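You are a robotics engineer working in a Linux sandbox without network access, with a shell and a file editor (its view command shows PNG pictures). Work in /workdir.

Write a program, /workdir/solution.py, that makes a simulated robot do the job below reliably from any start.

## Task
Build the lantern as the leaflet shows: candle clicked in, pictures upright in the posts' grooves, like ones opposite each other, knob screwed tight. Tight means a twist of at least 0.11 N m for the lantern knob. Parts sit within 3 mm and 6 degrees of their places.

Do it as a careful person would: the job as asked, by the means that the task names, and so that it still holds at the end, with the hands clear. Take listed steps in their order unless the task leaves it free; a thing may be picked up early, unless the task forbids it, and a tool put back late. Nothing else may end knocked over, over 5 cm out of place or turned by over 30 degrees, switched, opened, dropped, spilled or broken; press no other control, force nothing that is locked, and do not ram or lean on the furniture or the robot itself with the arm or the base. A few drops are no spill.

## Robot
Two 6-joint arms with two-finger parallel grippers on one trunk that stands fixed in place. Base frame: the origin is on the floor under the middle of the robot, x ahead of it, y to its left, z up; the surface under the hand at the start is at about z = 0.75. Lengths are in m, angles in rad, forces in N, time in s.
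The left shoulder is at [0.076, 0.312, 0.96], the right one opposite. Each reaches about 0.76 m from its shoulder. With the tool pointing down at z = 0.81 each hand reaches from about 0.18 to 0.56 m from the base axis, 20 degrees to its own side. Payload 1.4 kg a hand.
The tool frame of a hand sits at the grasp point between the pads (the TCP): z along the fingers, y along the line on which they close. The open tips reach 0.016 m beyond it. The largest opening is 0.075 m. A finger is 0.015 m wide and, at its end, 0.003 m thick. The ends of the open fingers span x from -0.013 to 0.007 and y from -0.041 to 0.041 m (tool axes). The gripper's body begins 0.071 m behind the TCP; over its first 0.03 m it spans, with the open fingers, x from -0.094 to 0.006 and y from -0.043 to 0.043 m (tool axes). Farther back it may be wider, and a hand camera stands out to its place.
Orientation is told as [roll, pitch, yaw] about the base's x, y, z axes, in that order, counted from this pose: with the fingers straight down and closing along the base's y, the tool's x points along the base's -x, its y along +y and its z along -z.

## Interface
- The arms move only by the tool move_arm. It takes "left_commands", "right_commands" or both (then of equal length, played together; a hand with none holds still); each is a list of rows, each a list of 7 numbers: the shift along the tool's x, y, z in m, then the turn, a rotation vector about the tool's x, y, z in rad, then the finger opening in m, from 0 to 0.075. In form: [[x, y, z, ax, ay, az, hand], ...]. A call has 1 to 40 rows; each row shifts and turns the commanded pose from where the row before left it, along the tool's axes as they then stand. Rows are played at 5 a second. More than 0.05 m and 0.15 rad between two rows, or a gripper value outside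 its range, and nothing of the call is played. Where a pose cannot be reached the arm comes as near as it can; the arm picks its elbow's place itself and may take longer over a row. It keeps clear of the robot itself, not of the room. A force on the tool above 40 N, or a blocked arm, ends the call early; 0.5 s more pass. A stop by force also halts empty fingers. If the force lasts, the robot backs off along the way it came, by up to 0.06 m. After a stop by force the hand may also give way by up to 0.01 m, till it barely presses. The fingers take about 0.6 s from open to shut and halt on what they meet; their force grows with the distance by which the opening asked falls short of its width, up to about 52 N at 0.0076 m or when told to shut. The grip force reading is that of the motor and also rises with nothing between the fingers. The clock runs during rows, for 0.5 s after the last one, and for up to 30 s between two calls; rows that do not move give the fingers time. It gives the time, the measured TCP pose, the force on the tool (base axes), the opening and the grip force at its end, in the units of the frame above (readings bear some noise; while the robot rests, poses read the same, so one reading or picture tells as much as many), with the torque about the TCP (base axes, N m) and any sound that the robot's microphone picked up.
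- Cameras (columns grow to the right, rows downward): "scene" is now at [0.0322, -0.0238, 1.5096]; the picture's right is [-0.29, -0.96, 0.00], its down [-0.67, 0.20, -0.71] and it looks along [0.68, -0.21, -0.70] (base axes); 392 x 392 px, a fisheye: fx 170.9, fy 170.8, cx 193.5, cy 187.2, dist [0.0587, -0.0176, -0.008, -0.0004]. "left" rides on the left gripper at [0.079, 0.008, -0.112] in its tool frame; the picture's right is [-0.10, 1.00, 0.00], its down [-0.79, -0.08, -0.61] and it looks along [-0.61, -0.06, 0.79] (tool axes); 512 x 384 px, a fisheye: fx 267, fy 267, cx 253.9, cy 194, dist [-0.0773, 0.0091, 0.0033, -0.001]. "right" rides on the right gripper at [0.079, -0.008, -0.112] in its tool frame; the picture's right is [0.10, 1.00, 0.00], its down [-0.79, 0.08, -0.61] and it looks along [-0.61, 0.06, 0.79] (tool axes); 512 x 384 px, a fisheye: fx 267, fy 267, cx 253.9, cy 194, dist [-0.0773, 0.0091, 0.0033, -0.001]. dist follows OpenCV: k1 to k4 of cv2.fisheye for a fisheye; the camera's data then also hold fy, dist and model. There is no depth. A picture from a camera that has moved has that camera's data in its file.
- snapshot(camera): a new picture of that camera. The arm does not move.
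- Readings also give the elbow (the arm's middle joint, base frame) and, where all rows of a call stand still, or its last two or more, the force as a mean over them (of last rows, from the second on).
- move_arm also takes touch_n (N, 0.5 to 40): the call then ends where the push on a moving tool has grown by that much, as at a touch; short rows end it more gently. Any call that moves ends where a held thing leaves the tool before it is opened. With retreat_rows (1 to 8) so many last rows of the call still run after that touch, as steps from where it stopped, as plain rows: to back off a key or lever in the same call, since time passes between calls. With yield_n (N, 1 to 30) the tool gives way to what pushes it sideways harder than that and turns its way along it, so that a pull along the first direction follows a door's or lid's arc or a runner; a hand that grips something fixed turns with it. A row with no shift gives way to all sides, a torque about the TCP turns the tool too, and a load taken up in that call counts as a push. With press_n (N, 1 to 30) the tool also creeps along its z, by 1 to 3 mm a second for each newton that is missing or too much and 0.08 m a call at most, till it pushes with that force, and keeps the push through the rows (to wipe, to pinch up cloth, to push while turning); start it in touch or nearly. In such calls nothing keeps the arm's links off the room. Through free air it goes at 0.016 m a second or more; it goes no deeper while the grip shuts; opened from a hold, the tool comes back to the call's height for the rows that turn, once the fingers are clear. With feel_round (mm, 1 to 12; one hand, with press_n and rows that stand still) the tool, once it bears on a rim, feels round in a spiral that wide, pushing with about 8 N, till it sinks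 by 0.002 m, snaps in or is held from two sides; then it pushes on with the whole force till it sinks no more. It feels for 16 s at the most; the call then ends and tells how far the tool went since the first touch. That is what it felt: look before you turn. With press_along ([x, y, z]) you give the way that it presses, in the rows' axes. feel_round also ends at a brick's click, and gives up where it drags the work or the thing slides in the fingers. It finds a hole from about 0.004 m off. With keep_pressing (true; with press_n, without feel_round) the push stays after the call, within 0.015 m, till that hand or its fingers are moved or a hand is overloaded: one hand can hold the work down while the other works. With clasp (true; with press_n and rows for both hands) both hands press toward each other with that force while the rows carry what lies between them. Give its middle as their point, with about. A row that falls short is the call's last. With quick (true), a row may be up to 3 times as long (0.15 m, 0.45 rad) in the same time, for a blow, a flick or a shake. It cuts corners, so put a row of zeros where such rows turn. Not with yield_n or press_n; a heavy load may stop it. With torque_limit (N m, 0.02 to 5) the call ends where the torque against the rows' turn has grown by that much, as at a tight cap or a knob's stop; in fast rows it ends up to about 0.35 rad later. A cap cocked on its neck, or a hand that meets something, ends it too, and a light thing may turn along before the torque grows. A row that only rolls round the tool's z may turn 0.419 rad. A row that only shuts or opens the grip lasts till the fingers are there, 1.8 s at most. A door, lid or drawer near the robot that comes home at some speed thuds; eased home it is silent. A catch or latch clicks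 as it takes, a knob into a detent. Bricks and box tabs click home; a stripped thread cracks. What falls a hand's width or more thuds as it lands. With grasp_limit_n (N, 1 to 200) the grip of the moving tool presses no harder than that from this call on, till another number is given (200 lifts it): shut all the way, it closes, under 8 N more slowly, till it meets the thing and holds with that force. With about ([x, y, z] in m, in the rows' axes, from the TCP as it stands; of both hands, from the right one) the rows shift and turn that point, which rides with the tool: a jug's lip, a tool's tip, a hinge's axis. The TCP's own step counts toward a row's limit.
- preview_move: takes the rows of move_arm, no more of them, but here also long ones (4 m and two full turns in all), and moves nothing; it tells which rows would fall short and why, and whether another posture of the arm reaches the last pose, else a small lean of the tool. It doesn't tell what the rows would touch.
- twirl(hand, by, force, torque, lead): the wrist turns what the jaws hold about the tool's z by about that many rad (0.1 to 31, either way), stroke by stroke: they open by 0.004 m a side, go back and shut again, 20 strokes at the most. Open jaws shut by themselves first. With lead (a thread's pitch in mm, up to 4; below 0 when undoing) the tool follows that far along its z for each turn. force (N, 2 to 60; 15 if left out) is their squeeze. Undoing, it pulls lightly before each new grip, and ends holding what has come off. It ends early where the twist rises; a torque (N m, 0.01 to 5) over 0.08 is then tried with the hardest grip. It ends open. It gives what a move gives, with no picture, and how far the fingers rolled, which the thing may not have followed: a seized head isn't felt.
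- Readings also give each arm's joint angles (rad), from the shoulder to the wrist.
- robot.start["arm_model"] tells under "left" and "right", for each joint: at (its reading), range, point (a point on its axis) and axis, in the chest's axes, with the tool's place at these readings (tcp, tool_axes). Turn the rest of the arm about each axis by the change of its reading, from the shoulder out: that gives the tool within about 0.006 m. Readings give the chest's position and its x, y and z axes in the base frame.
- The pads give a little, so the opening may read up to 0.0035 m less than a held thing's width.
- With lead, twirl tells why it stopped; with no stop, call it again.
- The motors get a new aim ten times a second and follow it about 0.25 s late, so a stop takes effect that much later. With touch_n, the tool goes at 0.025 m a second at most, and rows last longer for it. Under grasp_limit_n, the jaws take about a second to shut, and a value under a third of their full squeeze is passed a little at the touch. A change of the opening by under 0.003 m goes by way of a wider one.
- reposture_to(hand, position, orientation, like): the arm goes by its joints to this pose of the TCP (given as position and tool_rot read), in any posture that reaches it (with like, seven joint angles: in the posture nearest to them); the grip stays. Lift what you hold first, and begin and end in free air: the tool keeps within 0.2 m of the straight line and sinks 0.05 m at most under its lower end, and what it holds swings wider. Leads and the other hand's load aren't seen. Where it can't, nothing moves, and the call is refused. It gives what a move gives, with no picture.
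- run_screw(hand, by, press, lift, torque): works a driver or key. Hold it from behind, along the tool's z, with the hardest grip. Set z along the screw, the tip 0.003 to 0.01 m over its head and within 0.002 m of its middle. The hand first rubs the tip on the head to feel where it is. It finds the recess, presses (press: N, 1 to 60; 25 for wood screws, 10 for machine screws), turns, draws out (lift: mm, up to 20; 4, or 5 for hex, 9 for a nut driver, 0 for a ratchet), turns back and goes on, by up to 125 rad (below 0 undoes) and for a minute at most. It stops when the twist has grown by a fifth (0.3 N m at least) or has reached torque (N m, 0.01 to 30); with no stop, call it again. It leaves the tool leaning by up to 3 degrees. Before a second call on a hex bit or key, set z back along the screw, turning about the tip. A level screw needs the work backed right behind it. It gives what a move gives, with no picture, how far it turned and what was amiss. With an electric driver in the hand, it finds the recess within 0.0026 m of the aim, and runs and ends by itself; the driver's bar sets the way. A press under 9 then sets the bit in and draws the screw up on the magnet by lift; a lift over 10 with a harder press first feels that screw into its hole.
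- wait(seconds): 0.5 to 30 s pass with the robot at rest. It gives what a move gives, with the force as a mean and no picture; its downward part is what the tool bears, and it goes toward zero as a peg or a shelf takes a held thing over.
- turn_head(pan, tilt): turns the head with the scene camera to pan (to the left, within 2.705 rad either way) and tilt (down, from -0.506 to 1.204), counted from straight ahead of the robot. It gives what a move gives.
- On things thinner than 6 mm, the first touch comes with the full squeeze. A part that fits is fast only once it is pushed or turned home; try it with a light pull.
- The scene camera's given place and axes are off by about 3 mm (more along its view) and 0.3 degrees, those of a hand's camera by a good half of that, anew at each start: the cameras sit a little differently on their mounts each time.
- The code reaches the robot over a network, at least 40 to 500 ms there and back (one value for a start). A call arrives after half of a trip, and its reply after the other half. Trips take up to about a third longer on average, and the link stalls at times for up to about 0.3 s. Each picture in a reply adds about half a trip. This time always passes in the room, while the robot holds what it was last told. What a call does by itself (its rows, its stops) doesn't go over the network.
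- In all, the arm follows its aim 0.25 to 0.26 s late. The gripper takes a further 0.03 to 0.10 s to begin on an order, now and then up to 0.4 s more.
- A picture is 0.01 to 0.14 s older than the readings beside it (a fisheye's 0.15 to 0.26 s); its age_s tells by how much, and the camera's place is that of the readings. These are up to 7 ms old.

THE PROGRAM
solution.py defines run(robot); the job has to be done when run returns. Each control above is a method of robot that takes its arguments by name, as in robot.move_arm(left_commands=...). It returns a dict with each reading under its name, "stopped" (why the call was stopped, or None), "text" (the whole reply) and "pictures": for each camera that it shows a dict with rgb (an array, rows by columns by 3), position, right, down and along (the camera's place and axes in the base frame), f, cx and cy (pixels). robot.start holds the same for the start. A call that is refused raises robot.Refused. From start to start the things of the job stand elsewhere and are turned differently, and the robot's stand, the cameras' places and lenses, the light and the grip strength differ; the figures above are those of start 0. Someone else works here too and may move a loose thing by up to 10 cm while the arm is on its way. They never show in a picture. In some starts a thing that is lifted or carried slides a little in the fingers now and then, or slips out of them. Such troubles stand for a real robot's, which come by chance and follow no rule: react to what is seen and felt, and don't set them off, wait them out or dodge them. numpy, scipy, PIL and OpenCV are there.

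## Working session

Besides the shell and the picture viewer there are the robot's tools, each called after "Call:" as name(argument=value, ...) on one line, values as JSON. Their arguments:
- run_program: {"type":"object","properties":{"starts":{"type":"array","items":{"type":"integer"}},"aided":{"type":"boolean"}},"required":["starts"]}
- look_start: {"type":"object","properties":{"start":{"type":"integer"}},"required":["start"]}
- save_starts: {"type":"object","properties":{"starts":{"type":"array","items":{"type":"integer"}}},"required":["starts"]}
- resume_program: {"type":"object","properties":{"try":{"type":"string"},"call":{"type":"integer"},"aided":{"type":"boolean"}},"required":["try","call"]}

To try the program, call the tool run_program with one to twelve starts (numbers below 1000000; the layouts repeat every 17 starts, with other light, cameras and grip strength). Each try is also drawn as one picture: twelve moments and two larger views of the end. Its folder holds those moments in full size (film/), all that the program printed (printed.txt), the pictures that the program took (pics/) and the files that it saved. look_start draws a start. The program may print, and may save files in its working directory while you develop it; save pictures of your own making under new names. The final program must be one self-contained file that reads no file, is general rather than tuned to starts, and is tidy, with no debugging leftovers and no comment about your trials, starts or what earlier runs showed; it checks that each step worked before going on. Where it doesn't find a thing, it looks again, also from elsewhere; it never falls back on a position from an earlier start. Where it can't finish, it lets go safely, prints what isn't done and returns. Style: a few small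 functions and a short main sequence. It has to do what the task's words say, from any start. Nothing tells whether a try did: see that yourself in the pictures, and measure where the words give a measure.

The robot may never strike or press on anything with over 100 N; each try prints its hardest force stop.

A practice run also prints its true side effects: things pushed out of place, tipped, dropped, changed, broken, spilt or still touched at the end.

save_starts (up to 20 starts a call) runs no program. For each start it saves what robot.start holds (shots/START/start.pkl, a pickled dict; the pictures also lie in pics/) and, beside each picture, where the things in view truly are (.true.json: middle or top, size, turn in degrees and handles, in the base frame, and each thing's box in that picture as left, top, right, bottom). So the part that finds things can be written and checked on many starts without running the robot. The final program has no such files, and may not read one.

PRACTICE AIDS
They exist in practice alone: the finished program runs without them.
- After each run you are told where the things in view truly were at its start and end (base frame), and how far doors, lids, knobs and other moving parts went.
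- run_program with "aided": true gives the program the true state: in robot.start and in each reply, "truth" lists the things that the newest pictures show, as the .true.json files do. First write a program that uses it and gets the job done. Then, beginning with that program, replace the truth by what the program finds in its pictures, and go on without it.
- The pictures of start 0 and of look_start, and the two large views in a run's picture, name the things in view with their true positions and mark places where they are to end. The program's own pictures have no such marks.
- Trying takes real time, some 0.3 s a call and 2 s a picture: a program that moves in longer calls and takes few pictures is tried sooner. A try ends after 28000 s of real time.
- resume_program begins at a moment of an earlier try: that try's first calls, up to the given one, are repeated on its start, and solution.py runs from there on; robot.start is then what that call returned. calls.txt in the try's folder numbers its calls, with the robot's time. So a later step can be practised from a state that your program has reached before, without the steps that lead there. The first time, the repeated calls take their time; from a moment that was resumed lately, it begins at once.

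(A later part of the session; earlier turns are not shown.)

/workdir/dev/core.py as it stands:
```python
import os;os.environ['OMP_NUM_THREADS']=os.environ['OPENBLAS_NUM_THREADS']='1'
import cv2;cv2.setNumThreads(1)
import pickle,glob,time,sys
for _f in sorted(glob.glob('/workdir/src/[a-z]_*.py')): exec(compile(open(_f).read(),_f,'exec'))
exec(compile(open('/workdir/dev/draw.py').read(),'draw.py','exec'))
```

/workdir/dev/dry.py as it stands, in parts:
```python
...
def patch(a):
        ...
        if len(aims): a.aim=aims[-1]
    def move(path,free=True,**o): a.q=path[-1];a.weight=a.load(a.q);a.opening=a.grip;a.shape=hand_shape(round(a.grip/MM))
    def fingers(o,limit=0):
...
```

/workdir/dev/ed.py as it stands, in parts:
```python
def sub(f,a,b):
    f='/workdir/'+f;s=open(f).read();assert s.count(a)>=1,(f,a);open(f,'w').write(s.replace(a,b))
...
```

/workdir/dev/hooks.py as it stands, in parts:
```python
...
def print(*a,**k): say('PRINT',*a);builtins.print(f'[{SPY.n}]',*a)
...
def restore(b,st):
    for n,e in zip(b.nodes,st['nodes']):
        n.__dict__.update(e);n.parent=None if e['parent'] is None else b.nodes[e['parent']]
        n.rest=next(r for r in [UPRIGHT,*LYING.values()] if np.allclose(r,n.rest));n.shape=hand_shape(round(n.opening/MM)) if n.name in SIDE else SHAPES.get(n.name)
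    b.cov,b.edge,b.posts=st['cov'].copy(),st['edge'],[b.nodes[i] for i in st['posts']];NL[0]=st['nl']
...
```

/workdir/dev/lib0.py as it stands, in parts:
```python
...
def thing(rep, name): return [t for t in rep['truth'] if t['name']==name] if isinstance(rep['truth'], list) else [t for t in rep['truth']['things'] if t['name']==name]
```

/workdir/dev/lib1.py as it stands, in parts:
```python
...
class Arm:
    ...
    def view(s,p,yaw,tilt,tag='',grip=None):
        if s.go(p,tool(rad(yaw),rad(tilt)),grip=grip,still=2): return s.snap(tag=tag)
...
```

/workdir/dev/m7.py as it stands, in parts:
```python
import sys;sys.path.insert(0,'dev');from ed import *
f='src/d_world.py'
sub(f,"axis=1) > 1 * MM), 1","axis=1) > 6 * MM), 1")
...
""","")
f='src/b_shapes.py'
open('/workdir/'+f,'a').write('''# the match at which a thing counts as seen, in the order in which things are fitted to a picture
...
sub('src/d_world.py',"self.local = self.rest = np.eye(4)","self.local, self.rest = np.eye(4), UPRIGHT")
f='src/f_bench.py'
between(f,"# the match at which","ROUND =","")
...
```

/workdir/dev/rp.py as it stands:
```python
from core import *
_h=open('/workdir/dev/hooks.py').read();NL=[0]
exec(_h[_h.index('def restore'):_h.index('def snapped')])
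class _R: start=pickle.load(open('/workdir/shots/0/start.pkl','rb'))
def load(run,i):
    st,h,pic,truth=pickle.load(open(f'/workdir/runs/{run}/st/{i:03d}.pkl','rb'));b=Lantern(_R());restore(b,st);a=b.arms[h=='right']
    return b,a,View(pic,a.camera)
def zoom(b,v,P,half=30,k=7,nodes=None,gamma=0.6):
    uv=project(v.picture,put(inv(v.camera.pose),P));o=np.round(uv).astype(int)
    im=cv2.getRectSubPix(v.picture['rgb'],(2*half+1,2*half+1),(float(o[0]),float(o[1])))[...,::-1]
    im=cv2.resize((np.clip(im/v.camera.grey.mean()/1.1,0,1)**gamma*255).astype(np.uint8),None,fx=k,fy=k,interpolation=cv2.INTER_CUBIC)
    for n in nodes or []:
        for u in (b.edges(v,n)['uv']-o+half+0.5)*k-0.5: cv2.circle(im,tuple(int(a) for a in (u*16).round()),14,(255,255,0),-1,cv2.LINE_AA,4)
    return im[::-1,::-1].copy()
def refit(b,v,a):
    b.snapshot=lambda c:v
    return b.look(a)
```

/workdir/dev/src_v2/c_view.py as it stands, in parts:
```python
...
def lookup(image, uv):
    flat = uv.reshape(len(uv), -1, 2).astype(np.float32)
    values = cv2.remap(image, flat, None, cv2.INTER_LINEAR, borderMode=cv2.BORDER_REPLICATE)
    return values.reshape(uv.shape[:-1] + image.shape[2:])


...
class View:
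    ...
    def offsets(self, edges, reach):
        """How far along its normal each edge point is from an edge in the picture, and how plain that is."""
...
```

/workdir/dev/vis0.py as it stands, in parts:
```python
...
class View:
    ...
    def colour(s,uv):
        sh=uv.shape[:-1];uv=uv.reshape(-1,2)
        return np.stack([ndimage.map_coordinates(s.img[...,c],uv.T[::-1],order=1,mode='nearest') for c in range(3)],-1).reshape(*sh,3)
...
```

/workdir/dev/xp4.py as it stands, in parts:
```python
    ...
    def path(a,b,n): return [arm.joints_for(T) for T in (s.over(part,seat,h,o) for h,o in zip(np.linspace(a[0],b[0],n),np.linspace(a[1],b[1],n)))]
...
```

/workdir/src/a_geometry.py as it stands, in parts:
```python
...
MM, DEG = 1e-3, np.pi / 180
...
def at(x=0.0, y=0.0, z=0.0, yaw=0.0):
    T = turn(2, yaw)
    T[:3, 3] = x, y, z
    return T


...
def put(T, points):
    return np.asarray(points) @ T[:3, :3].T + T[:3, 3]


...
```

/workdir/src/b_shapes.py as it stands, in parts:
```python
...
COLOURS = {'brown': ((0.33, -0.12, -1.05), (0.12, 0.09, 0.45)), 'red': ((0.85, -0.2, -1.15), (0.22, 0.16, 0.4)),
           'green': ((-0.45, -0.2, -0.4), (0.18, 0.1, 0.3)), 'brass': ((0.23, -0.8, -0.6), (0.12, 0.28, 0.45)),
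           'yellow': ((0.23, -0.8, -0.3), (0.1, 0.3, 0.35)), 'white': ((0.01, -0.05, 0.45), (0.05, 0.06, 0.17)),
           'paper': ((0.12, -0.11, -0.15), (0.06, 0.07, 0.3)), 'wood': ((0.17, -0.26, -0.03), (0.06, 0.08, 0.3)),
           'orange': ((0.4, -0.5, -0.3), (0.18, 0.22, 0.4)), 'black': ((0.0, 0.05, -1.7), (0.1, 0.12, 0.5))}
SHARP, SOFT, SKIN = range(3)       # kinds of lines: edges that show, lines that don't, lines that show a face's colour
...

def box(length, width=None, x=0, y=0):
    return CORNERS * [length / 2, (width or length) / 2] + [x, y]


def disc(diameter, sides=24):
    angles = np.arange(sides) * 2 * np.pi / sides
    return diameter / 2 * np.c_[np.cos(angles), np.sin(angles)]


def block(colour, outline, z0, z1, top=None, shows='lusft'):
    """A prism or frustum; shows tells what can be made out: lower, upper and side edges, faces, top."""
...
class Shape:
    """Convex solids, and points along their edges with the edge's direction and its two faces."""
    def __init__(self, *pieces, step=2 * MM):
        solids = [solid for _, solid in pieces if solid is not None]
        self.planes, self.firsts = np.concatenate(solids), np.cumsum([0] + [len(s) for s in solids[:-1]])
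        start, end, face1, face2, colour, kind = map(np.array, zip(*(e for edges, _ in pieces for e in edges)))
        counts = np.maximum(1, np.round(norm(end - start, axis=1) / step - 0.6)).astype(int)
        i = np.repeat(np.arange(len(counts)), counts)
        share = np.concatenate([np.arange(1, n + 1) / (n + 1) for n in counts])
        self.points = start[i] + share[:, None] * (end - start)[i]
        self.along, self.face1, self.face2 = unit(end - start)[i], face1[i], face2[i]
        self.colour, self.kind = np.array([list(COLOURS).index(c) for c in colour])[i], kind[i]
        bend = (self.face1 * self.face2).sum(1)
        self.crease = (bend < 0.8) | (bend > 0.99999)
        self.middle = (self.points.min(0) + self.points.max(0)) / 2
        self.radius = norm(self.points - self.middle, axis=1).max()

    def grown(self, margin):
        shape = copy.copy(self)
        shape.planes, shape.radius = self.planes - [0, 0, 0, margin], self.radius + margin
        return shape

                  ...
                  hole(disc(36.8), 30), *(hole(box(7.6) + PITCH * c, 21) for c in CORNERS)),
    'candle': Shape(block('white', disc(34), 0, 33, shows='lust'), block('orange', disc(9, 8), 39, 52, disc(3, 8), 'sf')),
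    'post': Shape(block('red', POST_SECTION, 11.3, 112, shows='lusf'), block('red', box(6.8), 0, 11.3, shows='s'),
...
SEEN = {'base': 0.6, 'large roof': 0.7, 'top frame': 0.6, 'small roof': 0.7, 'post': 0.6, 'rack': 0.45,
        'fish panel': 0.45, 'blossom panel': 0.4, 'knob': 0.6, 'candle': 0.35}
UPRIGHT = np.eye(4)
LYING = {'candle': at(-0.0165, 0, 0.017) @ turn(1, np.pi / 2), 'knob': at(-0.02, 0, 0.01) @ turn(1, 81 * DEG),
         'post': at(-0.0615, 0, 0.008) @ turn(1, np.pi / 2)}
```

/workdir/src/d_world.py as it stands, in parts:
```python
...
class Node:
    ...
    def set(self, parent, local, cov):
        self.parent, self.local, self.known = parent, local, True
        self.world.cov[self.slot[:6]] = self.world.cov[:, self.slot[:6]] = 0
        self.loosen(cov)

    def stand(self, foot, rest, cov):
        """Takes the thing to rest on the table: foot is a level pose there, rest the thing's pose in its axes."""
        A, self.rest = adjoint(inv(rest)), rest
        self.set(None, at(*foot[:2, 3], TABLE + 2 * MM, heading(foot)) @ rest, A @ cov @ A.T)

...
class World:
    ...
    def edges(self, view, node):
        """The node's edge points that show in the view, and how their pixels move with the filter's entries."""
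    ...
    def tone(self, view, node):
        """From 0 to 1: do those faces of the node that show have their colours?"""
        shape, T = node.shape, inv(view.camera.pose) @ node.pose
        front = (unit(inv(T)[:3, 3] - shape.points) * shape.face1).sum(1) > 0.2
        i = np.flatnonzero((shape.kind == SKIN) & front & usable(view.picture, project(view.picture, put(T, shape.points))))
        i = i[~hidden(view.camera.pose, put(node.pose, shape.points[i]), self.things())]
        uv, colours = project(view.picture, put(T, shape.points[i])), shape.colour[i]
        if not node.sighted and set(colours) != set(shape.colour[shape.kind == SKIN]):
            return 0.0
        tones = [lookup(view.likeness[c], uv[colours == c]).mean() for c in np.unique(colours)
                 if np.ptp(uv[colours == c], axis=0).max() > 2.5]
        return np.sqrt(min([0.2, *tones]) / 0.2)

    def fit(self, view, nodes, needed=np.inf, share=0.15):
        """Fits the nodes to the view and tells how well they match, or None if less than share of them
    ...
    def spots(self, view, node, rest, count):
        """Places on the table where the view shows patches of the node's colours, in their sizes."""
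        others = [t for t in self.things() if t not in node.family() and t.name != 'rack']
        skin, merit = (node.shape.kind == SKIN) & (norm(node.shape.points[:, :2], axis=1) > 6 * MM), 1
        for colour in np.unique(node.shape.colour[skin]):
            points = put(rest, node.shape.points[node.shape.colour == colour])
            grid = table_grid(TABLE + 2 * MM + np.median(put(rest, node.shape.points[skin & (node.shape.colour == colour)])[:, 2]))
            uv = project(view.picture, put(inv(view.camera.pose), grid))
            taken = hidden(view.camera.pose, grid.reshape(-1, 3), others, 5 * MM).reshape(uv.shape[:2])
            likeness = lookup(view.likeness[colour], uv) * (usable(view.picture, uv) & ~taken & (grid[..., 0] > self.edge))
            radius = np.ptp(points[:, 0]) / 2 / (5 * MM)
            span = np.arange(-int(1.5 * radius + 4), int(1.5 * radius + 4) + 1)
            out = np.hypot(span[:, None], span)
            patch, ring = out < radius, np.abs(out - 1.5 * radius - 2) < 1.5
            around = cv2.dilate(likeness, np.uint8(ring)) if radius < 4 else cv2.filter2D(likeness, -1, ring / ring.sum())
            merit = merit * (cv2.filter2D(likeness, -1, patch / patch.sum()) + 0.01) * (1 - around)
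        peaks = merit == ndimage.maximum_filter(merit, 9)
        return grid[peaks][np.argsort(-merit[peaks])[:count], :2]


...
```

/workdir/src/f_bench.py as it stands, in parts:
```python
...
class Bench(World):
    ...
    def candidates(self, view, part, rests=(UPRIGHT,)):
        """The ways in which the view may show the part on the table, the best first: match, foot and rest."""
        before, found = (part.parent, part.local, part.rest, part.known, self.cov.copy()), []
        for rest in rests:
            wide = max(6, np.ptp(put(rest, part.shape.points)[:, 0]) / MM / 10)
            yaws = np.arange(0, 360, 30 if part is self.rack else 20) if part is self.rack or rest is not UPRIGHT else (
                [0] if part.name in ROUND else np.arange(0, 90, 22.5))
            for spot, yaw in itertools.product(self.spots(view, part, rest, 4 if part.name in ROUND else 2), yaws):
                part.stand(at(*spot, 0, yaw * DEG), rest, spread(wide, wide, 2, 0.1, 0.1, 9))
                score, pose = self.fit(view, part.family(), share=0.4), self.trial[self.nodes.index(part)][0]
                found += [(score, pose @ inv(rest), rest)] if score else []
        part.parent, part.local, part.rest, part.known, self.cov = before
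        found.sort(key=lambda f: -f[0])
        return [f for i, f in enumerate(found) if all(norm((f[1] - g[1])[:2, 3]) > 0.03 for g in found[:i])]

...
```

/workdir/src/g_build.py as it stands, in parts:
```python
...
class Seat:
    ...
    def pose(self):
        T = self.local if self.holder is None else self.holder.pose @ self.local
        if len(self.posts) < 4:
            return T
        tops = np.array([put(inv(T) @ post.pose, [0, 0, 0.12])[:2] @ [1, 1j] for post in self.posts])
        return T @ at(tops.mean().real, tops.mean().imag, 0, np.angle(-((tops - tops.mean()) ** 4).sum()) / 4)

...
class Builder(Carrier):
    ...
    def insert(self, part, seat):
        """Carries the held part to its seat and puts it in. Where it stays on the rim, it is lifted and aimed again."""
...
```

```bash
cd /workdir; sed -i 's/a.opening=a.grip;a.shape=hand_shape(round(a.grip\/MM))/a.opening=a.grip or a.opening;a.shape=hand_shape(round(a.opening\/MM))/' dev/dry.py
(python3 dev/dry.py 0 1 2 3 4 5 6 7 8 > /tmp/d1.txt 2>&1 &  python3 dev/dry.py 9 10 11 12 13 14 15 16 > /tmp/d2.txt 2>&1; wait); cat /tmp/d1.txt /tmp/d2.txt | sed 's/ t[0-9]* -*[0-9]*>-*[0-9]*//g'
```

```text
0: base:r1.6 @ [0.41 0.01] 10 0.8 candl:l1.4/31 post:l1.8/37 post:l1.3/37 post:l1.3/34 post:l1.3/40 bloss:l2.3/28 bloss:l7.8/34 fish :l2.9/40 fish :l3.4/37 top f:r1.3/34 large:r1.7/31 small:r1.6/31 knob:r1.4/28 [22s 154]
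1: base:r1.1 @ [0.32 0.04] 0 0.5 candl:l1.7/37 post:l1.3/37 post:l1.2/34 post:l1.3/34 post:l1.2/40 bloss:l1.7/34 bloss:l1.9/34 fish :l1.9/34 fish :l1.7/34 top f:r1.6/37 large:r1.4/34 small:r1.4/34 knob:r1.6/31 [22s 154]
2: base:r1.2 @ [ 0.31 -0.11] -10 1.2 candl:r1.4/31 post:l1.9/34 post:l1.4/37 post:l1.5/37 post:l1.4/40 bloss:l1.6/37 bloss:l2.7/37 fish :r3.2/37 fish :l1.8/31 top f:r1.3/34 large:r1.4/31 small:r1.4/31 knob:r1.6/28 [20s 154]
3: base:r1.1 @ [ 0.36 -0.07] -10 1.0 candl:l1.6/40 post:l1.7/37 post:l1.6/37 post:l1.5/37 post:l1.3/31 bloss:l1.7/34 bloss:l3.1/40 fish :l1.8/37 fish :l2.9/37 top f:r1.3/34 large:r1.4/31 small:r1.5/31 knob:r1.2/28 [19s 154]
4: base:r1.1 @ [0.44 0.04] 10 0.7 candl:r1.4/37 post:l1.5/40 post:l1.3/37 post:l1.4/34 post:l1.3/34 bloss:l1.7/37 bloss:l2.4/40 fish :l1.7/34 fish :l2.4/28 top f:r1.8/31 large:r1.9/34 small:r1.9/34 knob:r1.9/28 [18s 154]
5: base:r1.2 @ [ 0.28 -0.14] -20 1.2 candl:r5.9/37 post:l2.0/37 post:l1.4/31 post:l1.5 post:l1.3/34 bloss:l1.7/37 bloss:l3.0/37 fish :r3.0/37 fish :l1.7/31 top f:r1.6/34 large:r1.3/31 small:r1.3/31 knob:r1.4/28 [26s 153]
6: candl:l2.9 base:r1.5 @ [ 0.38 -0.06] 0 1.1 candl:l1.3/34 post:l1.9/37 post:l1.3/37 post:l1.4/37 post:l1.4/37 bloss:l1.7/37 bloss:l4.9/34 fish :l1.9/31 fish :l3.2/34 top f:r1.3/34 large:r1.4/31 small:r1.5/31 knob:r1.3/28 [26s 159]
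7: base:l1.1 @ [ 0.31 -0.05] 0 0.8 candl:l2.3/40 post:l1.4/34 post:l1.2/37 post:l1.3/37 post:l1.2/34 bloss:l1.5/40 bloss:l2.0/34 fish :l1.7/34 fish :l2.5/37 top f:r1.3/34 large:r2.2/31 small:r1.4/31 knob:r3.0/28 [25s 154]
8: base:r1.1 @ [0.41 0.01] 10 0.7 candl:l2.0/31 post:l1.7/37 post:l1.2/37 post:l1.3/34 post:l1.3/40 bloss:l2.3/28 bloss:l7.6/34 fish :l2.9/40 fish :l3.4/37 top f:r1.4/34 large:r1.7/31 small:r1.6/31 knob:r1.4/28 [21s 154]
9: top f:l2.6 base:r1.5 @ [0.36 0.01] 0 0.5 candl:l1.5/31 post:l1.3/40 post:l1.3/37 post:l1.4/31 post:l1.2/31 bloss:l2.0/37 bloss:l3.5/34 fish :l2.1/34 fish :l1.9/37 top f:l1.4/34 large:r1.6/31 small:r1.6/31 knob:r1.3/28 [27s 159]
10: knob:l2.6 base:r1.9 @ [0.38 0.01] 0 0.6 candl:l1.5/31 post:l1.3/34 post:l1.4/37 post:l1.4/31 post:l1.2/31 bloss:l2.0/37 bloss:l4.1/34 fish :l2.2/34 fish :l2.0/34 top f:r1.4/31 large:r1.6/31 small:r1.6/31 knob:l1.2/28 [24s 159]
11: base:l1.4 @ [0.38 0.02] 0 0.6 candl:l1.7/31 post:l1.3/34 post:l1.3/37 post:l1.3/31 post:l1.2/31 bloss:l2.0/37 bloss:l4.5/34 fish :l2.2/34 fish :l2.1/37 top f:r1.5/34 large:r1.6/31 small:r1.6/31 knob:r1.4/28 [18s 154]
12: base:r1.1 @ [ 0.31 -0.06] -10 0.6 candl:r1.4/31 post:l1.6/34 post:l1.3/34 post:l1.4/34 post:l1.3/34 bloss:l1.6/37 bloss:l2.3/37 fish :l1.6/34 fish :l2.1/31 top f:r1.3/34 large:r1.3/31 small:r1.3/31 knob:r1.3/28 [19s 154]
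13: base:l1.1 @ [ 0.32 -0.04] -10 0.6 candl:r1.6/31 post:l1.4/34 post:l1.3/31 post:l1.3/34 post:l1.2/34 bloss:l1.5/28 bloss:l2.1/31 fish :l1.6/37 fish :l2.1/37 top f:r1.3/34 large:r1.3/31 small:r1.3/31 knob:r1.6/28 [19s 154]
14: base:l1.2 @ [ 0.31 -0.07] -10 0.6 candl:l2.3/34 post:l1.6/34 post:l1.3/37 post:l1.4/37 post:l1.3/40 bloss:l1.6/37 bloss:l2.3/37 fish :l1.6/37 fish :l2.3/28 top f:r1.3/34 large:r1.3/31 small:r1.4/31 knob:r1.2/28 [23s 154]
15: base:r1.2 @ [ 0.28 -0.09] -20 0.7 candl:l2.0/40 post:l1.5/34 post:l1.3/31 post:l1.4 post:l1.3/31 bloss:l1.5/37 bloss:l2.0/28 fish :l1.6/37 fish :l2.3/37 top f:r1.4/34 large:r1.2/31 small:r1.3/31 knob:r1.8/28 [25s 153]
16: base:r1.2 @ [ 0.31 -0.07] -10 0.6 candl:l2.2/34 post:l1.5/34 post:l1.3/37 post:l1.4/34 post:l1.3/40 bloss:l1.5/37 bloss:l2.2/37 fish :l1.6/34 fish :l2.2/28 top f:r1.3/34 large:r1.3/31 small:r1.3/31 knob:r1.2/28 [24s 154]
```

View /workdir/dev/a.png

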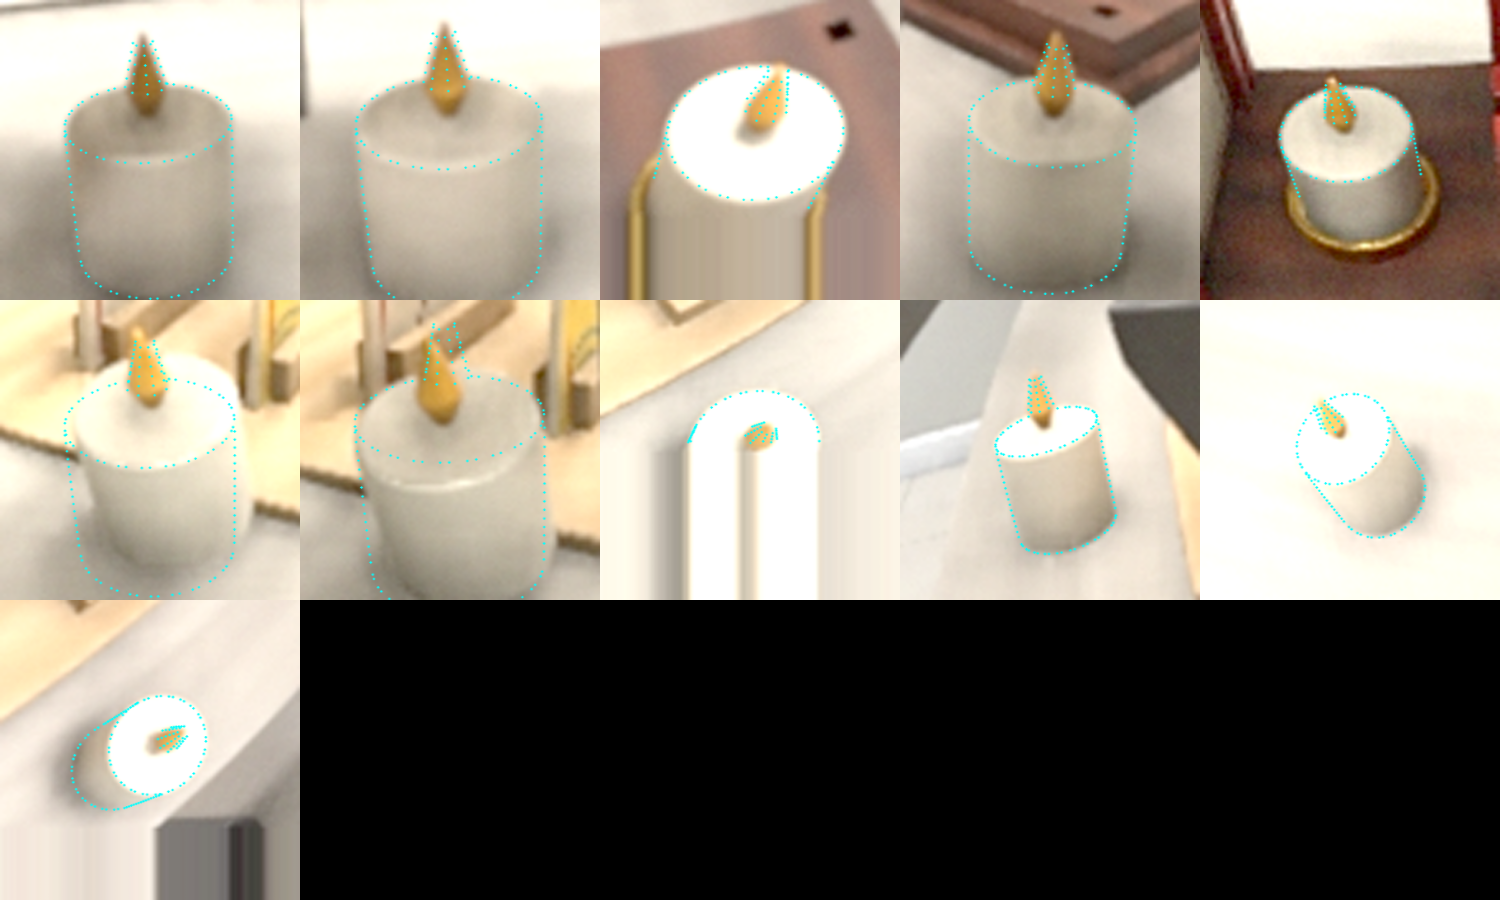

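```bash
cd /workdir; cat dev/z8.py; cat dev/z1.py
```

```text
from rp import *
ims=[]
for run,ids in (('021_start8',(9,10,45,144-4)),('021_start4',(12,13,97)),('021_start3',(14,15)),('021_start7',(9,10)),('021_start1',(4,11)),('021_start6',(7,)),('021_start0',(3,))):
  for i in ids:
    b,a,v=load(run,i);refit(b,v,a);c=b.candle
    if c not in v.seen: continue
    def col(P): x=b.shade(v,c,np.array(P,float));x=x[~np.isnan(x[:,0])];return np.round(np.median(np.c_[x[:,0]-x[:,1],x[:,2]-x[:,1],x[:,1]],0),2) if len(x) else None
    e=unit(put(inv(c.pose),v.camera.pose[:3,3]))
    print(run,i,'flame',col([np.r_[0,0,z]+5*e for z in (41,42,43,44)]),'top',col(np.c_[disc(22),np.full(24,33.5)]),'side',col(np.c_[disc(35),np.full(24,18)]))
    ims.append(cv2.resize(zoom(b,v,put(c.pose,[0,0,0.026]),45,4,[c]),(300,300)))
ims+=[ims[0]*0]*(-len(ims)%5)
cv2.imwrite('dev/a.png',np.vstack([np.hstack(ims[i:i+5]) for i in range(0,len(ims),5)]))
from rp import *
for run,i,name,rests in (('021_start6',7,'frame',0),('021_start0',3,'rack',0),('021_start0',1,'rack',0),('021_start2',5,'candle',0),('021_start2',5,'candle',1),('021_start3',14,'candle',1),('021_start3',116,'candle',1)):
    b,a,v=load(run,i)
    for n in b.nodes: n.rest=UPRIGHT
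    refit(b,v,a);p=getattr(b,name);print(run,name,p.pose[:3,3],heading(p.pose)/DEG)
    p.sighted=False;t=time.time()
    for s,T,r in b.candidates(v,p,(UPRIGHT,LYING[name]) if rests else (UPRIGHT,)): print('  ',round(s,2),T[:3,3],round(heading(T)/DEG),r is UPRIGHT)
    print('  t',time.time()-t)
b,a,v=load('021_start1',11);L=b.base.local;print(refit(b,v,a).seen[b.base],b.fit(v,[b.base]),untwist(inv(L)@b.base.local)*np.repeat([1/MM,1/DEG],3))
```

```bash
cd /workdir; python3 - <<'EOF'
import sys;sys.path.insert(0,'dev')
from ed import *
sub('src/b_shapes.py',"'orange': ((0.4, -0.5, -0.3), (0.18, 0.22, 0.4))","'flame': ((0.38, -0.85, -0.5), (0.1, 0.26, 0.45))")
sub('src/b_shapes.py',"block('orange', disc(9, 8), 39, 52, disc(3, 8), 'sf')),","""block('flame', disc(5, 12), 35, 40, disc(8.6, 12), 's'),
                    block('flame', disc(8.6, 12), 40, 47, disc(6, 12), 'sf'), block('flame', disc(6, 12), 47, 55, disc(1, 12), 's')),""")
sub('src/b_shapes.py',"""    def grown(self, margin):""","""    def skin(self, close):
        \"\"\"The points whose colour tells the thing: from afar a flame is too small, from close by the hand's shade greys white.\"\"\"
        return (self.kind == SKIN) & (self.colour != list(COLOURS).index('white' if close else 'flame'))

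    def grown(self, margin):""")
sub('src/d_world.py',"""        shape, T = node.shape, inv(view.camera.pose) @ node.pose
        front =""","""        shape, skin, T = node.shape, node.shape.skin(view.camera.parent), inv(view.camera.pose) @ node.pose
        front =""")
sub('src/d_world.py',"np.flatnonzero((shape.kind == SKIN) & front","np.flatnonzero(skin & front")
sub('src/d_world.py',"set(shape.colour[shape.kind == SKIN])","set(shape.colour[skin])")
sub('src/d_world.py',"""        tones = [lookup(view.likeness[c], uv[colours == c]).mean() for c in np.unique(colours)
                 if np.ptp(uv[colours == c], axis=0).max() > 2.5]
""","""        tones = [lookup(view.likeness[c], uv[colours == c]).mean() for c in np.unique(colours)]
""")
sub('src/d_world.py',"skin, merit = (node.shape.kind == SKIN) & (norm(node.shape.points[:, :2], axis=1) > 6 * MM), 1","skin, merit = node.shape.skin(view.camera.parent), 1")
sub('src/d_world.py',"span = np.arange(-int(1.5 * radius + 4), int(1.5 * radius + 4) + 1)","span = np.arange(-int(1.5 * radius + 6), int(1.5 * radius + 6) + 1)")
sub('src/d_world.py',"np.abs(out - 1.5 * radius - 2) < 1.5","np.abs(out - max(5, 1.5 * radius + 2)) < 1.5")
sub('src/f_bench.py',"""            for spot, yaw in itertools.product(self.spots""","""            middle = put(rest, part.shape.points[part.shape.skin(view.camera.parent)]).mean(0) * (rest is not UPRIGHT)
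            for spot, yaw in itertools.product(self.spots""")
sub('src/f_bench.py',"part.stand(at(*spot, 0, yaw * DEG), rest,","part.stand(at(*spot, 0, yaw * DEG) @ at(*-middle), rest,")
EOF
cat > dev/z9.py <<'EOF'
from rp import *
import os
for run,ids in (('021_start8',range(1,12)),('021_start4',range(1,15)),('021_start3',(*range(1,16),29,30,31,32,33,34,60,61,116)),('021_start7',range(1,12)),('021_start1',range(1,12)),('021_start6',range(1,9)),('021_start2',range(1,12))):
  for i in ids:
    if not os.path.exists(f'runs/{run}/st/{i:03d}.pkl'): continue
    b,a,v=load(run,i);c=b.candle
    if c.parent in b.arms: continue
    if run=='021_start3' and i>20: c.known=False
    refit(b,v,a);P=c.pose;sc=b.fit(v,[c]) if c.known else None
    if sc is None and c.known and i%2: continue
    c.sighted=False
    cs=b.candidates(v,c,(UPRIGHT,LYING['candle']))
    print(run[-6:],i,sc and round(sc,2),[(round(float(s),2),int(norm((T-P)[:2,3])/MM),'UL'[r is not UPRIGHT]) for s,T,r in cs[:2]],flush=True)
EOF
cat > /tmp/p.py <<'EOF'
import sys;sys.path.insert(0,'dev')
from ed import *
sub('dev/hooks.py',"if np.allclose(r,n.rest))","if np.allclose(r,e.get('rest',UPRIGHT)))")
EOF
python3 /tmp/p.py; timeout 550 python3 dev/z9.py 2>&1 | tail -70
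```

```text
start8 4 0.63 [(0.6, 164, 'U'), (0.54, 143, 'L')]
start8 5 0.26 [(0.52, 438, 'L'), (0.52, 156, 'U')]
start8 6 0.61 [(0.6, 161, 'U'), (0.5, 102, 'L')]
start8 7 0.8 [(0.79, 4, 'U'), (0.67, 182, 'L')]
start8 8 0.71 [(0.69, 11, 'U'), (0.59, 81, 'L')]
start8 9 0.49 [(0.49, 4, 'U'), (0.47, 165, 'L')]
start8 10 0.46 [(0.48, 4, 'U'), (0.4, 78, 'L')]
start4 1 0 [(0.54, 208, 'L'), (0.52, 185, 'L')]
start4 2 0.87 [(0.87, 1, 'U'), (0.57, 58, 'L')]
start4 3 0.83 [(0.83, 2, 'U'), (0.66, 50, 'L')]
start4 4 0.83 [(0.83, 1, 'U'), (0.62, 266, 'L')]
start4 5 0.84 [(0.84, 0, 'U'), (0.66, 67, 'L')]
start4 6 0.83 [(0.83, 1, 'U'), (0.74, 83, 'L')]
start4 7 0.74 [(0.74, 0, 'U'), (0.61, 339, 'U')]
start4 8 0.97 [(0.71, 111, 'U'), (0.61, 314, 'L')]
start4 9 0.96 [(0.69, 112, 'U'), (0.63, 314, 'L')]
start4 10 0.91 [(0.64, 298, 'L'), (0.57, 304, 'L')]
start4 12 None [(0.56, 233, 'L'), (0.54, 325, 'L')]
start4 13 0.55 [(0.65, 187, 'L'), (0.56, 218, 'L')]
start4 14 0.56 [(0.65, 180, 'L'), (0.61, 94, 'U')]
start3 2 None [(0.53, 206, 'L'), (0.53, 761, 'L')]
start3 3 0.6 [(0.6, 0, 'U'), (0.58, 208, 'L')]
start3 4 0.56 [(0.6, 213, 'L'), (0.59, 1, 'U')]
start3 6 None [(0.6, 182, 'L'), (0.57, 207, 'L')]
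start3 8 None [(0.39, 779, 'U'), (0.25, 897, 'L')]
start3 10 None [(0.62, 231, 'L'), (0.55, 274, 'L')]
start3 12 None [(0.51, 238, 'L'), (0.04, 309, 'L')]
start3 14 0.43 [(0.64, 183, 'L'), (0.64, 214, 'L')]
start3 15 0.39 [(0.65, 210, 'L'), (0.57, 131, 'L')]
start3 29 None [(0.59, 9, 'U'), (0.58, 222, 'U')]
start3 30 None [(0.6, 241, 'U'), (0.57, 222, 'U')]
start3 31 None [(0.6, 169, 'L'), (0.59, 9, 'U')]
start3 32 None [(0.68, 223, 'L'), (0.56, 185, 'L')]
start3 33 None [(0.62, 438, 'L'), (0.49, 286, 'L')]
start3 34 None [(0.73, 222, 'L'), (0.68, 187, 'L')]
start3 60 None [(0.61, 235, 'L'), (0.57, 236, 'L')]
start3 61 None [(0.61, 245, 'L'), (0.54, 547, 'L')]
start3 116 None [(0.64, 177, 'L'), (0.59, 242, 'L')]
start7 1 0.6 [(0.62, 201, 'L'), (0.59, 0, 'U')]
start7 2 0.65 [(0.73, 127, 'U'), (0.71, 1, 'U')]
start7 3 0.57 [(0.67, 3, 'U'), (0.47, 40, 'L')]
start7 4 0.66 [(0.69, 1, 'U'), (0.58, 38, 'L')]
start7 6 0.54 [(0.58, 4, 'U'), (0.5, 220, 'L')]
start7 8 None [(0.68, 121, 'U'), (0.49, 262, 'L')]
start7 10 None [(0.37, 285, 'L'), (0.21, 76, 'L')]
start7 11 0.34 [(0.65, 100, 'U'), (0.54, 277, 'L')]
start1 1 0.73 [(0.73, 1, 'U'), (0.56, 256, 'L')]
start1 2 None [(0.67, 550, 'L'), (0.46, 92, 'L')]
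start1 4 1.15 [(0.73, 516, 'L'), (0.63, 134, 'L')]
start1 6 0.79 [(0.8, 0, 'U'), (0.48, 171, 'L')]
start1 8 0.74 [(0.73, 2, 'U'), (0.62, 102, 'L')]
start1 9 0.75 [(0.74, 3, 'U'), (0.59, 102, 'L')]
start1 10 0.76 [(0.76, 1, 'U'), (0.57, 267, 'L')]
start1 11 0.75 [(0.75, 0, 'U'), (0.49, 87, 'L')]
start6 2 0.74 [(0.74, 0, 'U'), (0.72, 204, 'U')]
start6 3 0.75 [(0.75, 0, 'U'), (0.65, 273, 'L')]
start6 4 0.75 [(0.75, 1, 'U'), (0.73, 276, 'L')]
start6 5 0.77 [(0.77, 0, 'U'), (0.66, 273, 'L')]
start6 6 0.71 [(0.72, 1, 'U'), (0.67, 203, 'U')]
start6 7 0.61 [(0.61, 0, 'U'), (0.59, 185, 'L')]
start6 8 0.63 [(0.71, 182, 'U'), (0.63, 0, 'U')]
start2 2 0.03 [(0.63, 503, 'L'), (0.55, 175, 'U')]
start2 3 0.02 [(0.64, 502, 'L'), (0.61, 182, 'L')]
start2 4 None [(0.7, 341, 'U'), (0.61, 174, 'U')]
start2 5 0.03 [(0.72, 338, 'U'), (0.59, 174, 'U')]
start2 6 0.02 [(0.72, 504, 'L'), (0.63, 465, 'L')]
start2 8 0.03 [(0.64, 325, 'L'), (0.61, 190, 'L')]
start2 9 0.02 [(0.7, 349, 'U'), (0.61, 181, 'U')]
start2 10 0.03 [(0.68, 352, 'U'), (0.62, 183, 'U')]
start2 11 0.03 [(0.64, 156, 'L'), (0.63, 184, 'U')]
```

```bash
cd /workdir; python3 - <<'EOF'
import sys;sys.path.insert(0,'dev')
from ed import *
sub('src/b_shapes.py',"'black': ((0.0, 0.05, -1.7), (0.1, 0.12, 0.5))}","'black': ((0.0, 0.05, -1.7), (0.1, 0.12, 0.5)),\n           'wax': ((0.025, -0.07, 0.0), (0.04, 0.06, 0.55))}")
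sub('src/b_shapes.py',"Shape(block('white', disc(34), 0, 33, shows='lust'), block","Shape(block('wax', disc(34), 0, 33), block('white', disc(34), 32, 33, shows='t'),\n                    block")
sub('src/b_shapes.py',"""        \"\"\"The points whose colour tells the thing: from afar a flame is too small, from close by the hand's shade greys white.\"\"\"
        return (self.kind == SKIN) & (self.colour != list(COLOURS).index('white' if close else 'flame'))""","""        \"\"\"The points whose colour tells the thing. The candle is a white spot from afar, a flame on wax from close by.\"\"\"
        return (self.kind == SKIN) & ~np.isin(self.colour, hues('white') if close else hues('flame', 'wax'))""")
sub('src/b_shapes.py',"def box(length","def hues(*names):\n    return np.array([list(COLOURS).index(name) for name in names])\n\n\ndef box(length")
sub('src/b_shapes.py',"np.array([list(COLOURS).index(c) for c in colour])[i]","hues(*colour)[i]")
sub('src/d_world.py',"skin, merit = node.shape.skin(view.camera.parent), 1","skin, merit = node.shape.skin(view.camera.parent) & (node.shape.colour != hues('wax')), 1")
sub('src/f_bench.py',"part.shape.points[part.shape.skin(view.camera.parent)]).mean(0) * (rest is not UPRIGHT)","part.shape.points[part.shape.skin(view.camera.parent)][-1]) * (part is self.candle)")
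EOF
cat > dev/z9.py <<'EOF'
from rp import *
import os
ims=[]
for run,ids in (('021_start8',(4,6,7,9,10)),('021_start4',(2,5,7,13,14)),('021_start3',(3,4,14,15,29,32,34,116)),('021_start7',(1,2,4,8)),('021_start1',(1,2,9)),('021_start6',(2,4,8)),('021_start2',(4,5,6,9))):
  for i in ids:
    b,a,v=load(run,i);c=b.candle
    if run=='021_start3' and i>20: c.known=False
    refit(b,v,a);P=c.pose;sc=b.fit(v,[c]) if c.known else None
    c.sighted=False
    cs=b.candidates(v,c,(UPRIGHT,LYING['candle']))
    print(run[-6:],i,sc and round(sc,2),[(round(float(s),2),int(norm((T-P)[:2,3])/MM),'UL'[r is not UPRIGHT]) for s,T,r in cs[:2]],flush=True)
    for s,T,r in cs[:2]:
        if norm((T-P)[:2,3])>0.02 and s>0.45:
            c.set(None,T@r,0);im=cv2.resize(zoom(b,v,put(c.pose,[0,0,0.026]),35,3,[c]),(180,180));cv2.putText(im,f'{run[-1]}/{i} {s:.2f}',(2,14),0,0.5,(0,0,255),1);ims.append(im)
ims=ims[:32];ims+=[ims[0]*0]*(-len(ims)%8)
cv2.imwrite('dev/a.png',np.vstack([np.hstack(ims[i:i+8]) for i in range(0,len(ims),8)]))
EOF
timeout 550 python3 dev/z9.py 2>&1 | tail -70
```

```text
start8 4 0.55 [(0.1, 182, 'L'), (0.07, 97, 'L')]
start8 6 0.51 [(0.36, 153, 'L'), (0.35, 77, 'L')]
start8 7 0.86 [(0.86, 4, 'U'), (0.48, 37, 'L')]
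start8 9 0.51 [(0.51, 1, 'U'), (0.48, 62, 'L')]
start8 10 0.51 [(0.51, 5, 'U'), (0.42, 138, 'U')]
start4 2 0.75 [(0.75, 2, 'U'), (0.65, 62, 'L')]
start4 5 0.73 [(0.73, 0, 'U'), (0.67, 67, 'L')]
start4 7 0.68 [(0.68, 0, 'U'), (0.53, 186, 'L')]
start4 13 0.62 [(0.63, 0, 'U'), (0.46, 64, 'L')]
start4 14 0.64 [(0.64, 0, 'U'), (0.48, 56, 'L')]
start3 3 0.64 [(0.64, 1, 'U'), (0.5, 203, 'L')]
start3 4 0.5 [(0.64, 382, 'U'), (0.54, 759, 'L')]
start3 14 0.56 [(0.58, 68, 'L'), (0.58, 1, 'U')]
start3 15 0.51 [(0.29, 154, 'L'), (0.22, 132, 'L')]
start3 29 None [(0.15, 269, 'L'), (0.04, 225, 'L')]
start3 32 None [(0.48, 322, 'U'), (0.44, 117, 'L')]
start3 34 None [(0.53, 322, 'U'), (0.45, 164, 'L')]
start3 116 None [(0.53, 324, 'U'), (0.52, 193, 'L')]
start7 1 0.58 [(0.57, 1, 'U'), (0.41, 161, 'L')]
start7 2 0.65 [(0.71, 2, 'U'), (0.6, 644, 'L')]
start7 4 0.6 [(0.65, 1, 'U'), (0.64, 40, 'L')]
start7 8 None [(0.35, 279, 'L'), (0.31, 802, 'L')]
start1 1 0.69 [(0.69, 1, 'U'), (0.4, 37, 'L')]
start1 2 None [(0.63, 534, 'L'), (0.4, 671, 'L')]
start1 9 0.72 [(0.72, 2, 'U'), (0.42, 98, 'L')]
start6 2 0.66 [(0.67, 1, 'U'), (0.61, 68, 'L')]
start6 4 0.68 [(0.74, 271, 'L'), (0.68, 2, 'U')]
start6 8 0.58 [(0.58, 0, 'U'), (0.5, 162, 'L')]
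start2 4 None [(0.62, 496, 'L'), (0.48, 470, 'U')]
start2 5 0.02 [(0.59, 174, 'U'), (0.28, 255, 'L')]
start2 6 0.02 [(0.62, 493, 'L'), (0.59, 465, 'L')]
start2 9 0.01 [(0.71, 181, 'U'), (0.57, 506, 'L')]
```

View /workdir/dev/a.png

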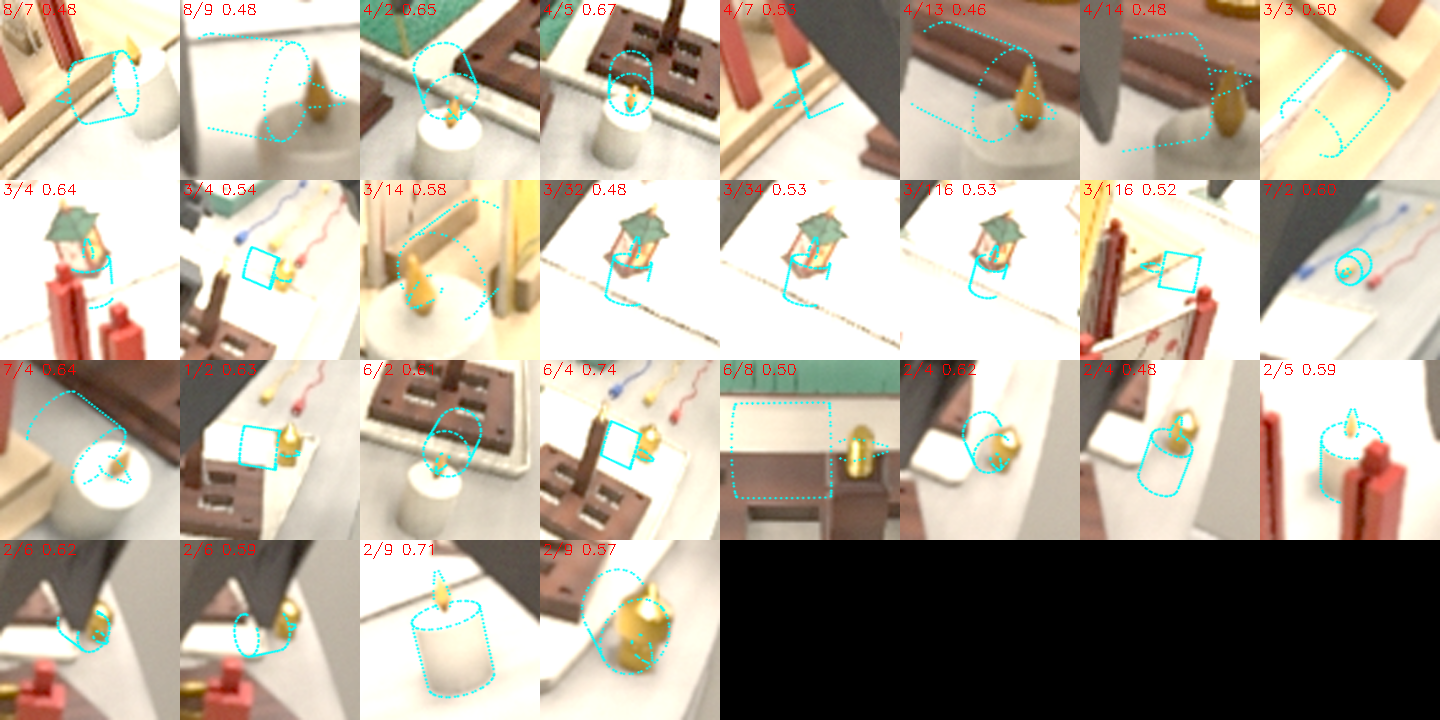

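```bash
cd /workdir; cat > dev/z10.py <<'EOF'
from rp import *
def agree(b,v,c):
    e=b.edges(v,c)
    if len(e['uv'])<5: return 0
    o,p=v.offsets(e,3);return round(float((np.abs(o)<0.8).mean()),2)
out=[]
for run,ids in (('021_start8',(4,6,7,9,10)),('021_start4',(2,5,7,13,14)),('021_start3',(3,4,14,15,29,32,34,116)),('021_start7',(1,2,4,8)),('021_start1',(1,2,9)),('021_start6',(2,4,8)),('021_start2',(4,5,6,9))):
  for i in ids:
    b,a,v=load(run,i);c=b.candle
    if run=='021_start3' and i>20: c.known=False
    refit(b,v,a);P=c.pose;sc=b.fit(v,[c]) if c.known else None
    ag=sc and agree(b,v,c)
    out+=[(t.name,agree(b,v,t)) for t in v.seen if v.seen[t]]
    c.sighted=False
    cs=b.candidates(v,c,(UPRIGHT,LYING['candle']));r_=[]
    for s,T,r in cs[:3]:
        c.set(None,T@r,0);r_.append((round(float(s),2),agree(b,v,c),int(norm((T-P)[:2,3])/MM),'UL'[r is not UPRIGHT]))
    print(run[-1:],i,sc and round(sc,2),ag,*r_,flush=True)
for n in SEEN: x=[a for m,a in out if m==n];print(n,len(x),np.percentile(x,[0,10,50]))
EOF
timeout 550 python3 dev/z10.py 2>&1 | tr -d "'," | tail -70
```

```text
8 4 0.55 0.86 (0.1 0.38 182 L) (0.07 0.3 97 L) (0.06 0.35 210 L)
8 6 0.51 0.61 (0.36 0.31 153 L) (0.35 0.44 77 L) (0.25 0.42 301 L)
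8 7 0.86 0.91 (0.86 0.86 4 U) (0.48 0.5 37 L) (0.45 0.41 75 U)
8 9 0.51 0.67 (0.51 0.6 1 U) (0.48 0.33 62 L) (0.44 0.37 137 U)
8 10 0.51 0.59 (0.51 0.4 5 U) (0.42 0.37 138 U) (0.4 0.33 65 L)
4 2 0.75 0.93 (0.75 0.85 2 U) (0.65 0.27 62 L) (0.63 0.39 33 L)
4 5 0.73 0.92 (0.73 0.91 0 U) (0.67 0.42 67 L) (0.55 0.52 113 L)
4 7 0.68 0.86 (0.68 0.82 0 U) (0.53 0.47 186 L) (0.42 0.33 172 L)
4 13 0.62 0.72 (0.63 0.74 0 U) (0.46 0.43 64 L) (0.44 0.46 298 L)
4 14 0.64 0.65 (0.64 0.59 0 U) (0.48 0.45 56 L) (0.48 0.45 160 L)
3 3 0.64 0.43 (0.64 0.31 1 U) (0.5 0.4 203 L) (0.48 0.14 249 L)
3 4 0.5 0.39 (0.64 0.45 382 U) (0.54 0.38 759 L) (0.53 0.59 768 L)
3 14 0.56 0.35 (0.58 0.21 68 L) (0.58 0.3 1 U) (0.48 0.45 58 L)
3 15 0.51 0.27 (0.29 0.3 154 L) (0.22 0.4 132 L) (0.17 0.29 90 U)
3 29 None None (0.15 0.4 269 L) (0.04 0.44 225 L) (0.02 0.53 226 L)
3 32 None None (0.48 0.5 322 U) (0.44 0.5 117 L) (0.4 0.39 143 U)
3 34 None None (0.53 0.52 322 U) (0.45 0.42 164 L) (0.38 0.38 237 L)
3 116 None None (0.53 0.5 324 U) (0.52 0.39 193 L) (0.2 0.42 295 L)
7 1 0.58 0.28 (0.57 0.23 1 U) (0.41 0.31 161 L) (0.37 0.39 108 L)
7 2 0.65 0.45 (0.71 0.42 2 U) (0.6 0.38 644 L) (0.47 0.44 41 L)
7 4 0.6 0.37 (0.65 0.45 1 U) (0.64 0.38 40 L) (0.49 0.46 45 L)
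7 8 None None (0.35 0.38 279 L) (0.31 0.47 802 L) (0.31 0.4 247 L)
1 1 0.69 0.97 (0.69 0.78 1 U) (0.4 0.42 37 L) (0.35 0.44 246 L)
1 2 None None (0.63 0.39 534 L) (0.4 0.37 671 L) (0.29 0.34 504 L)
1 9 0.72 0.97 (0.72 0.85 2 U) (0.42 0.49 98 L) (0.31 0.29 66 L)
6 2 0.66 0.9 (0.67 0.72 1 U) (0.61 0.44 68 L) (0.58 0.37 53 L)
6 4 0.68 0.87 (0.74 0.55 271 L) (0.68 0.87 2 U) (0.62 0.74 276 L)
6 8 0.58 0.84 (0.58 0.81 0 U) (0.5 0.22 162 L) (0.49 0.34 210 L)
2 4 None None (0.62 0.43 496 L) (0.48 0.41 470 U) (0.31 0.39 515 L)
2 5 0.02 0.39 (0.59 0.75 174 U) (0.28 0.42 255 L) (0.27 0.32 176 L)
2 6 0.02 0.43 (0.62 0.56 493 L) (0.59 0.48 465 L) (0.57 0.42 162 L)
2 9 0.01 0.51 (0.71 0.9 181 U) (0.57 0.4 506 L) (0.54 0.48 709 L)
base 28 [0.7   0.767 0.81 ]
large roof 14 [0.64  0.653 0.865]
top frame 9 [0.81  0.818 0.91 ]
small roof 3 [0.95 0.95 0.95]
post 75 [0.3   0.482 0.69 ]
rack 22 [0.39  0.521 0.635]
fish panel 33 [0.42  0.476 0.66 ]
blossom panel 32 [0.46  0.521 0.645]
knob 6 [0.37  0.395 0.495]
candle 21 [0.27 0.35 0.67]
```

```bash
cd /workdir; cat > dev/z11.py <<'EOF'
from rp import *
ims=[]
for run,i in (('021_start3',3),('021_start3',14),('021_start7',1),('021_start7',2),('021_start7',4),('021_start8',10)):
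    b,a,v=load(run,i);c=b.candle;refit(b,v,a);c.sighted=False
    s,T,r=b.candidates(v,c)[0];c.set(None,T@r,0);print(c.pose[:3,3]);ims.append(cv2.resize(zoom(b,v,put(c.pose,[0,0,0.026]),50 if i>9 else 25,4 if i>9 else 8,[c],gamma=1),(400,400)))
cv2.imwrite('dev/a.png',np.vstack([np.hstack(ims[i:i+3]) for i in range(0,len(ims),3)]))
EOF
python3 dev/z11.py
```

```text
[0.4958 0.2601 0.7515]
[ 0.3827 -0.269   0.7518]
[0.2913 0.0707 0.7516]
[0.2912 0.0686 0.7537]
[0.2922 0.0663 0.7523]
[0.5983 0.0538 0.7518]
```

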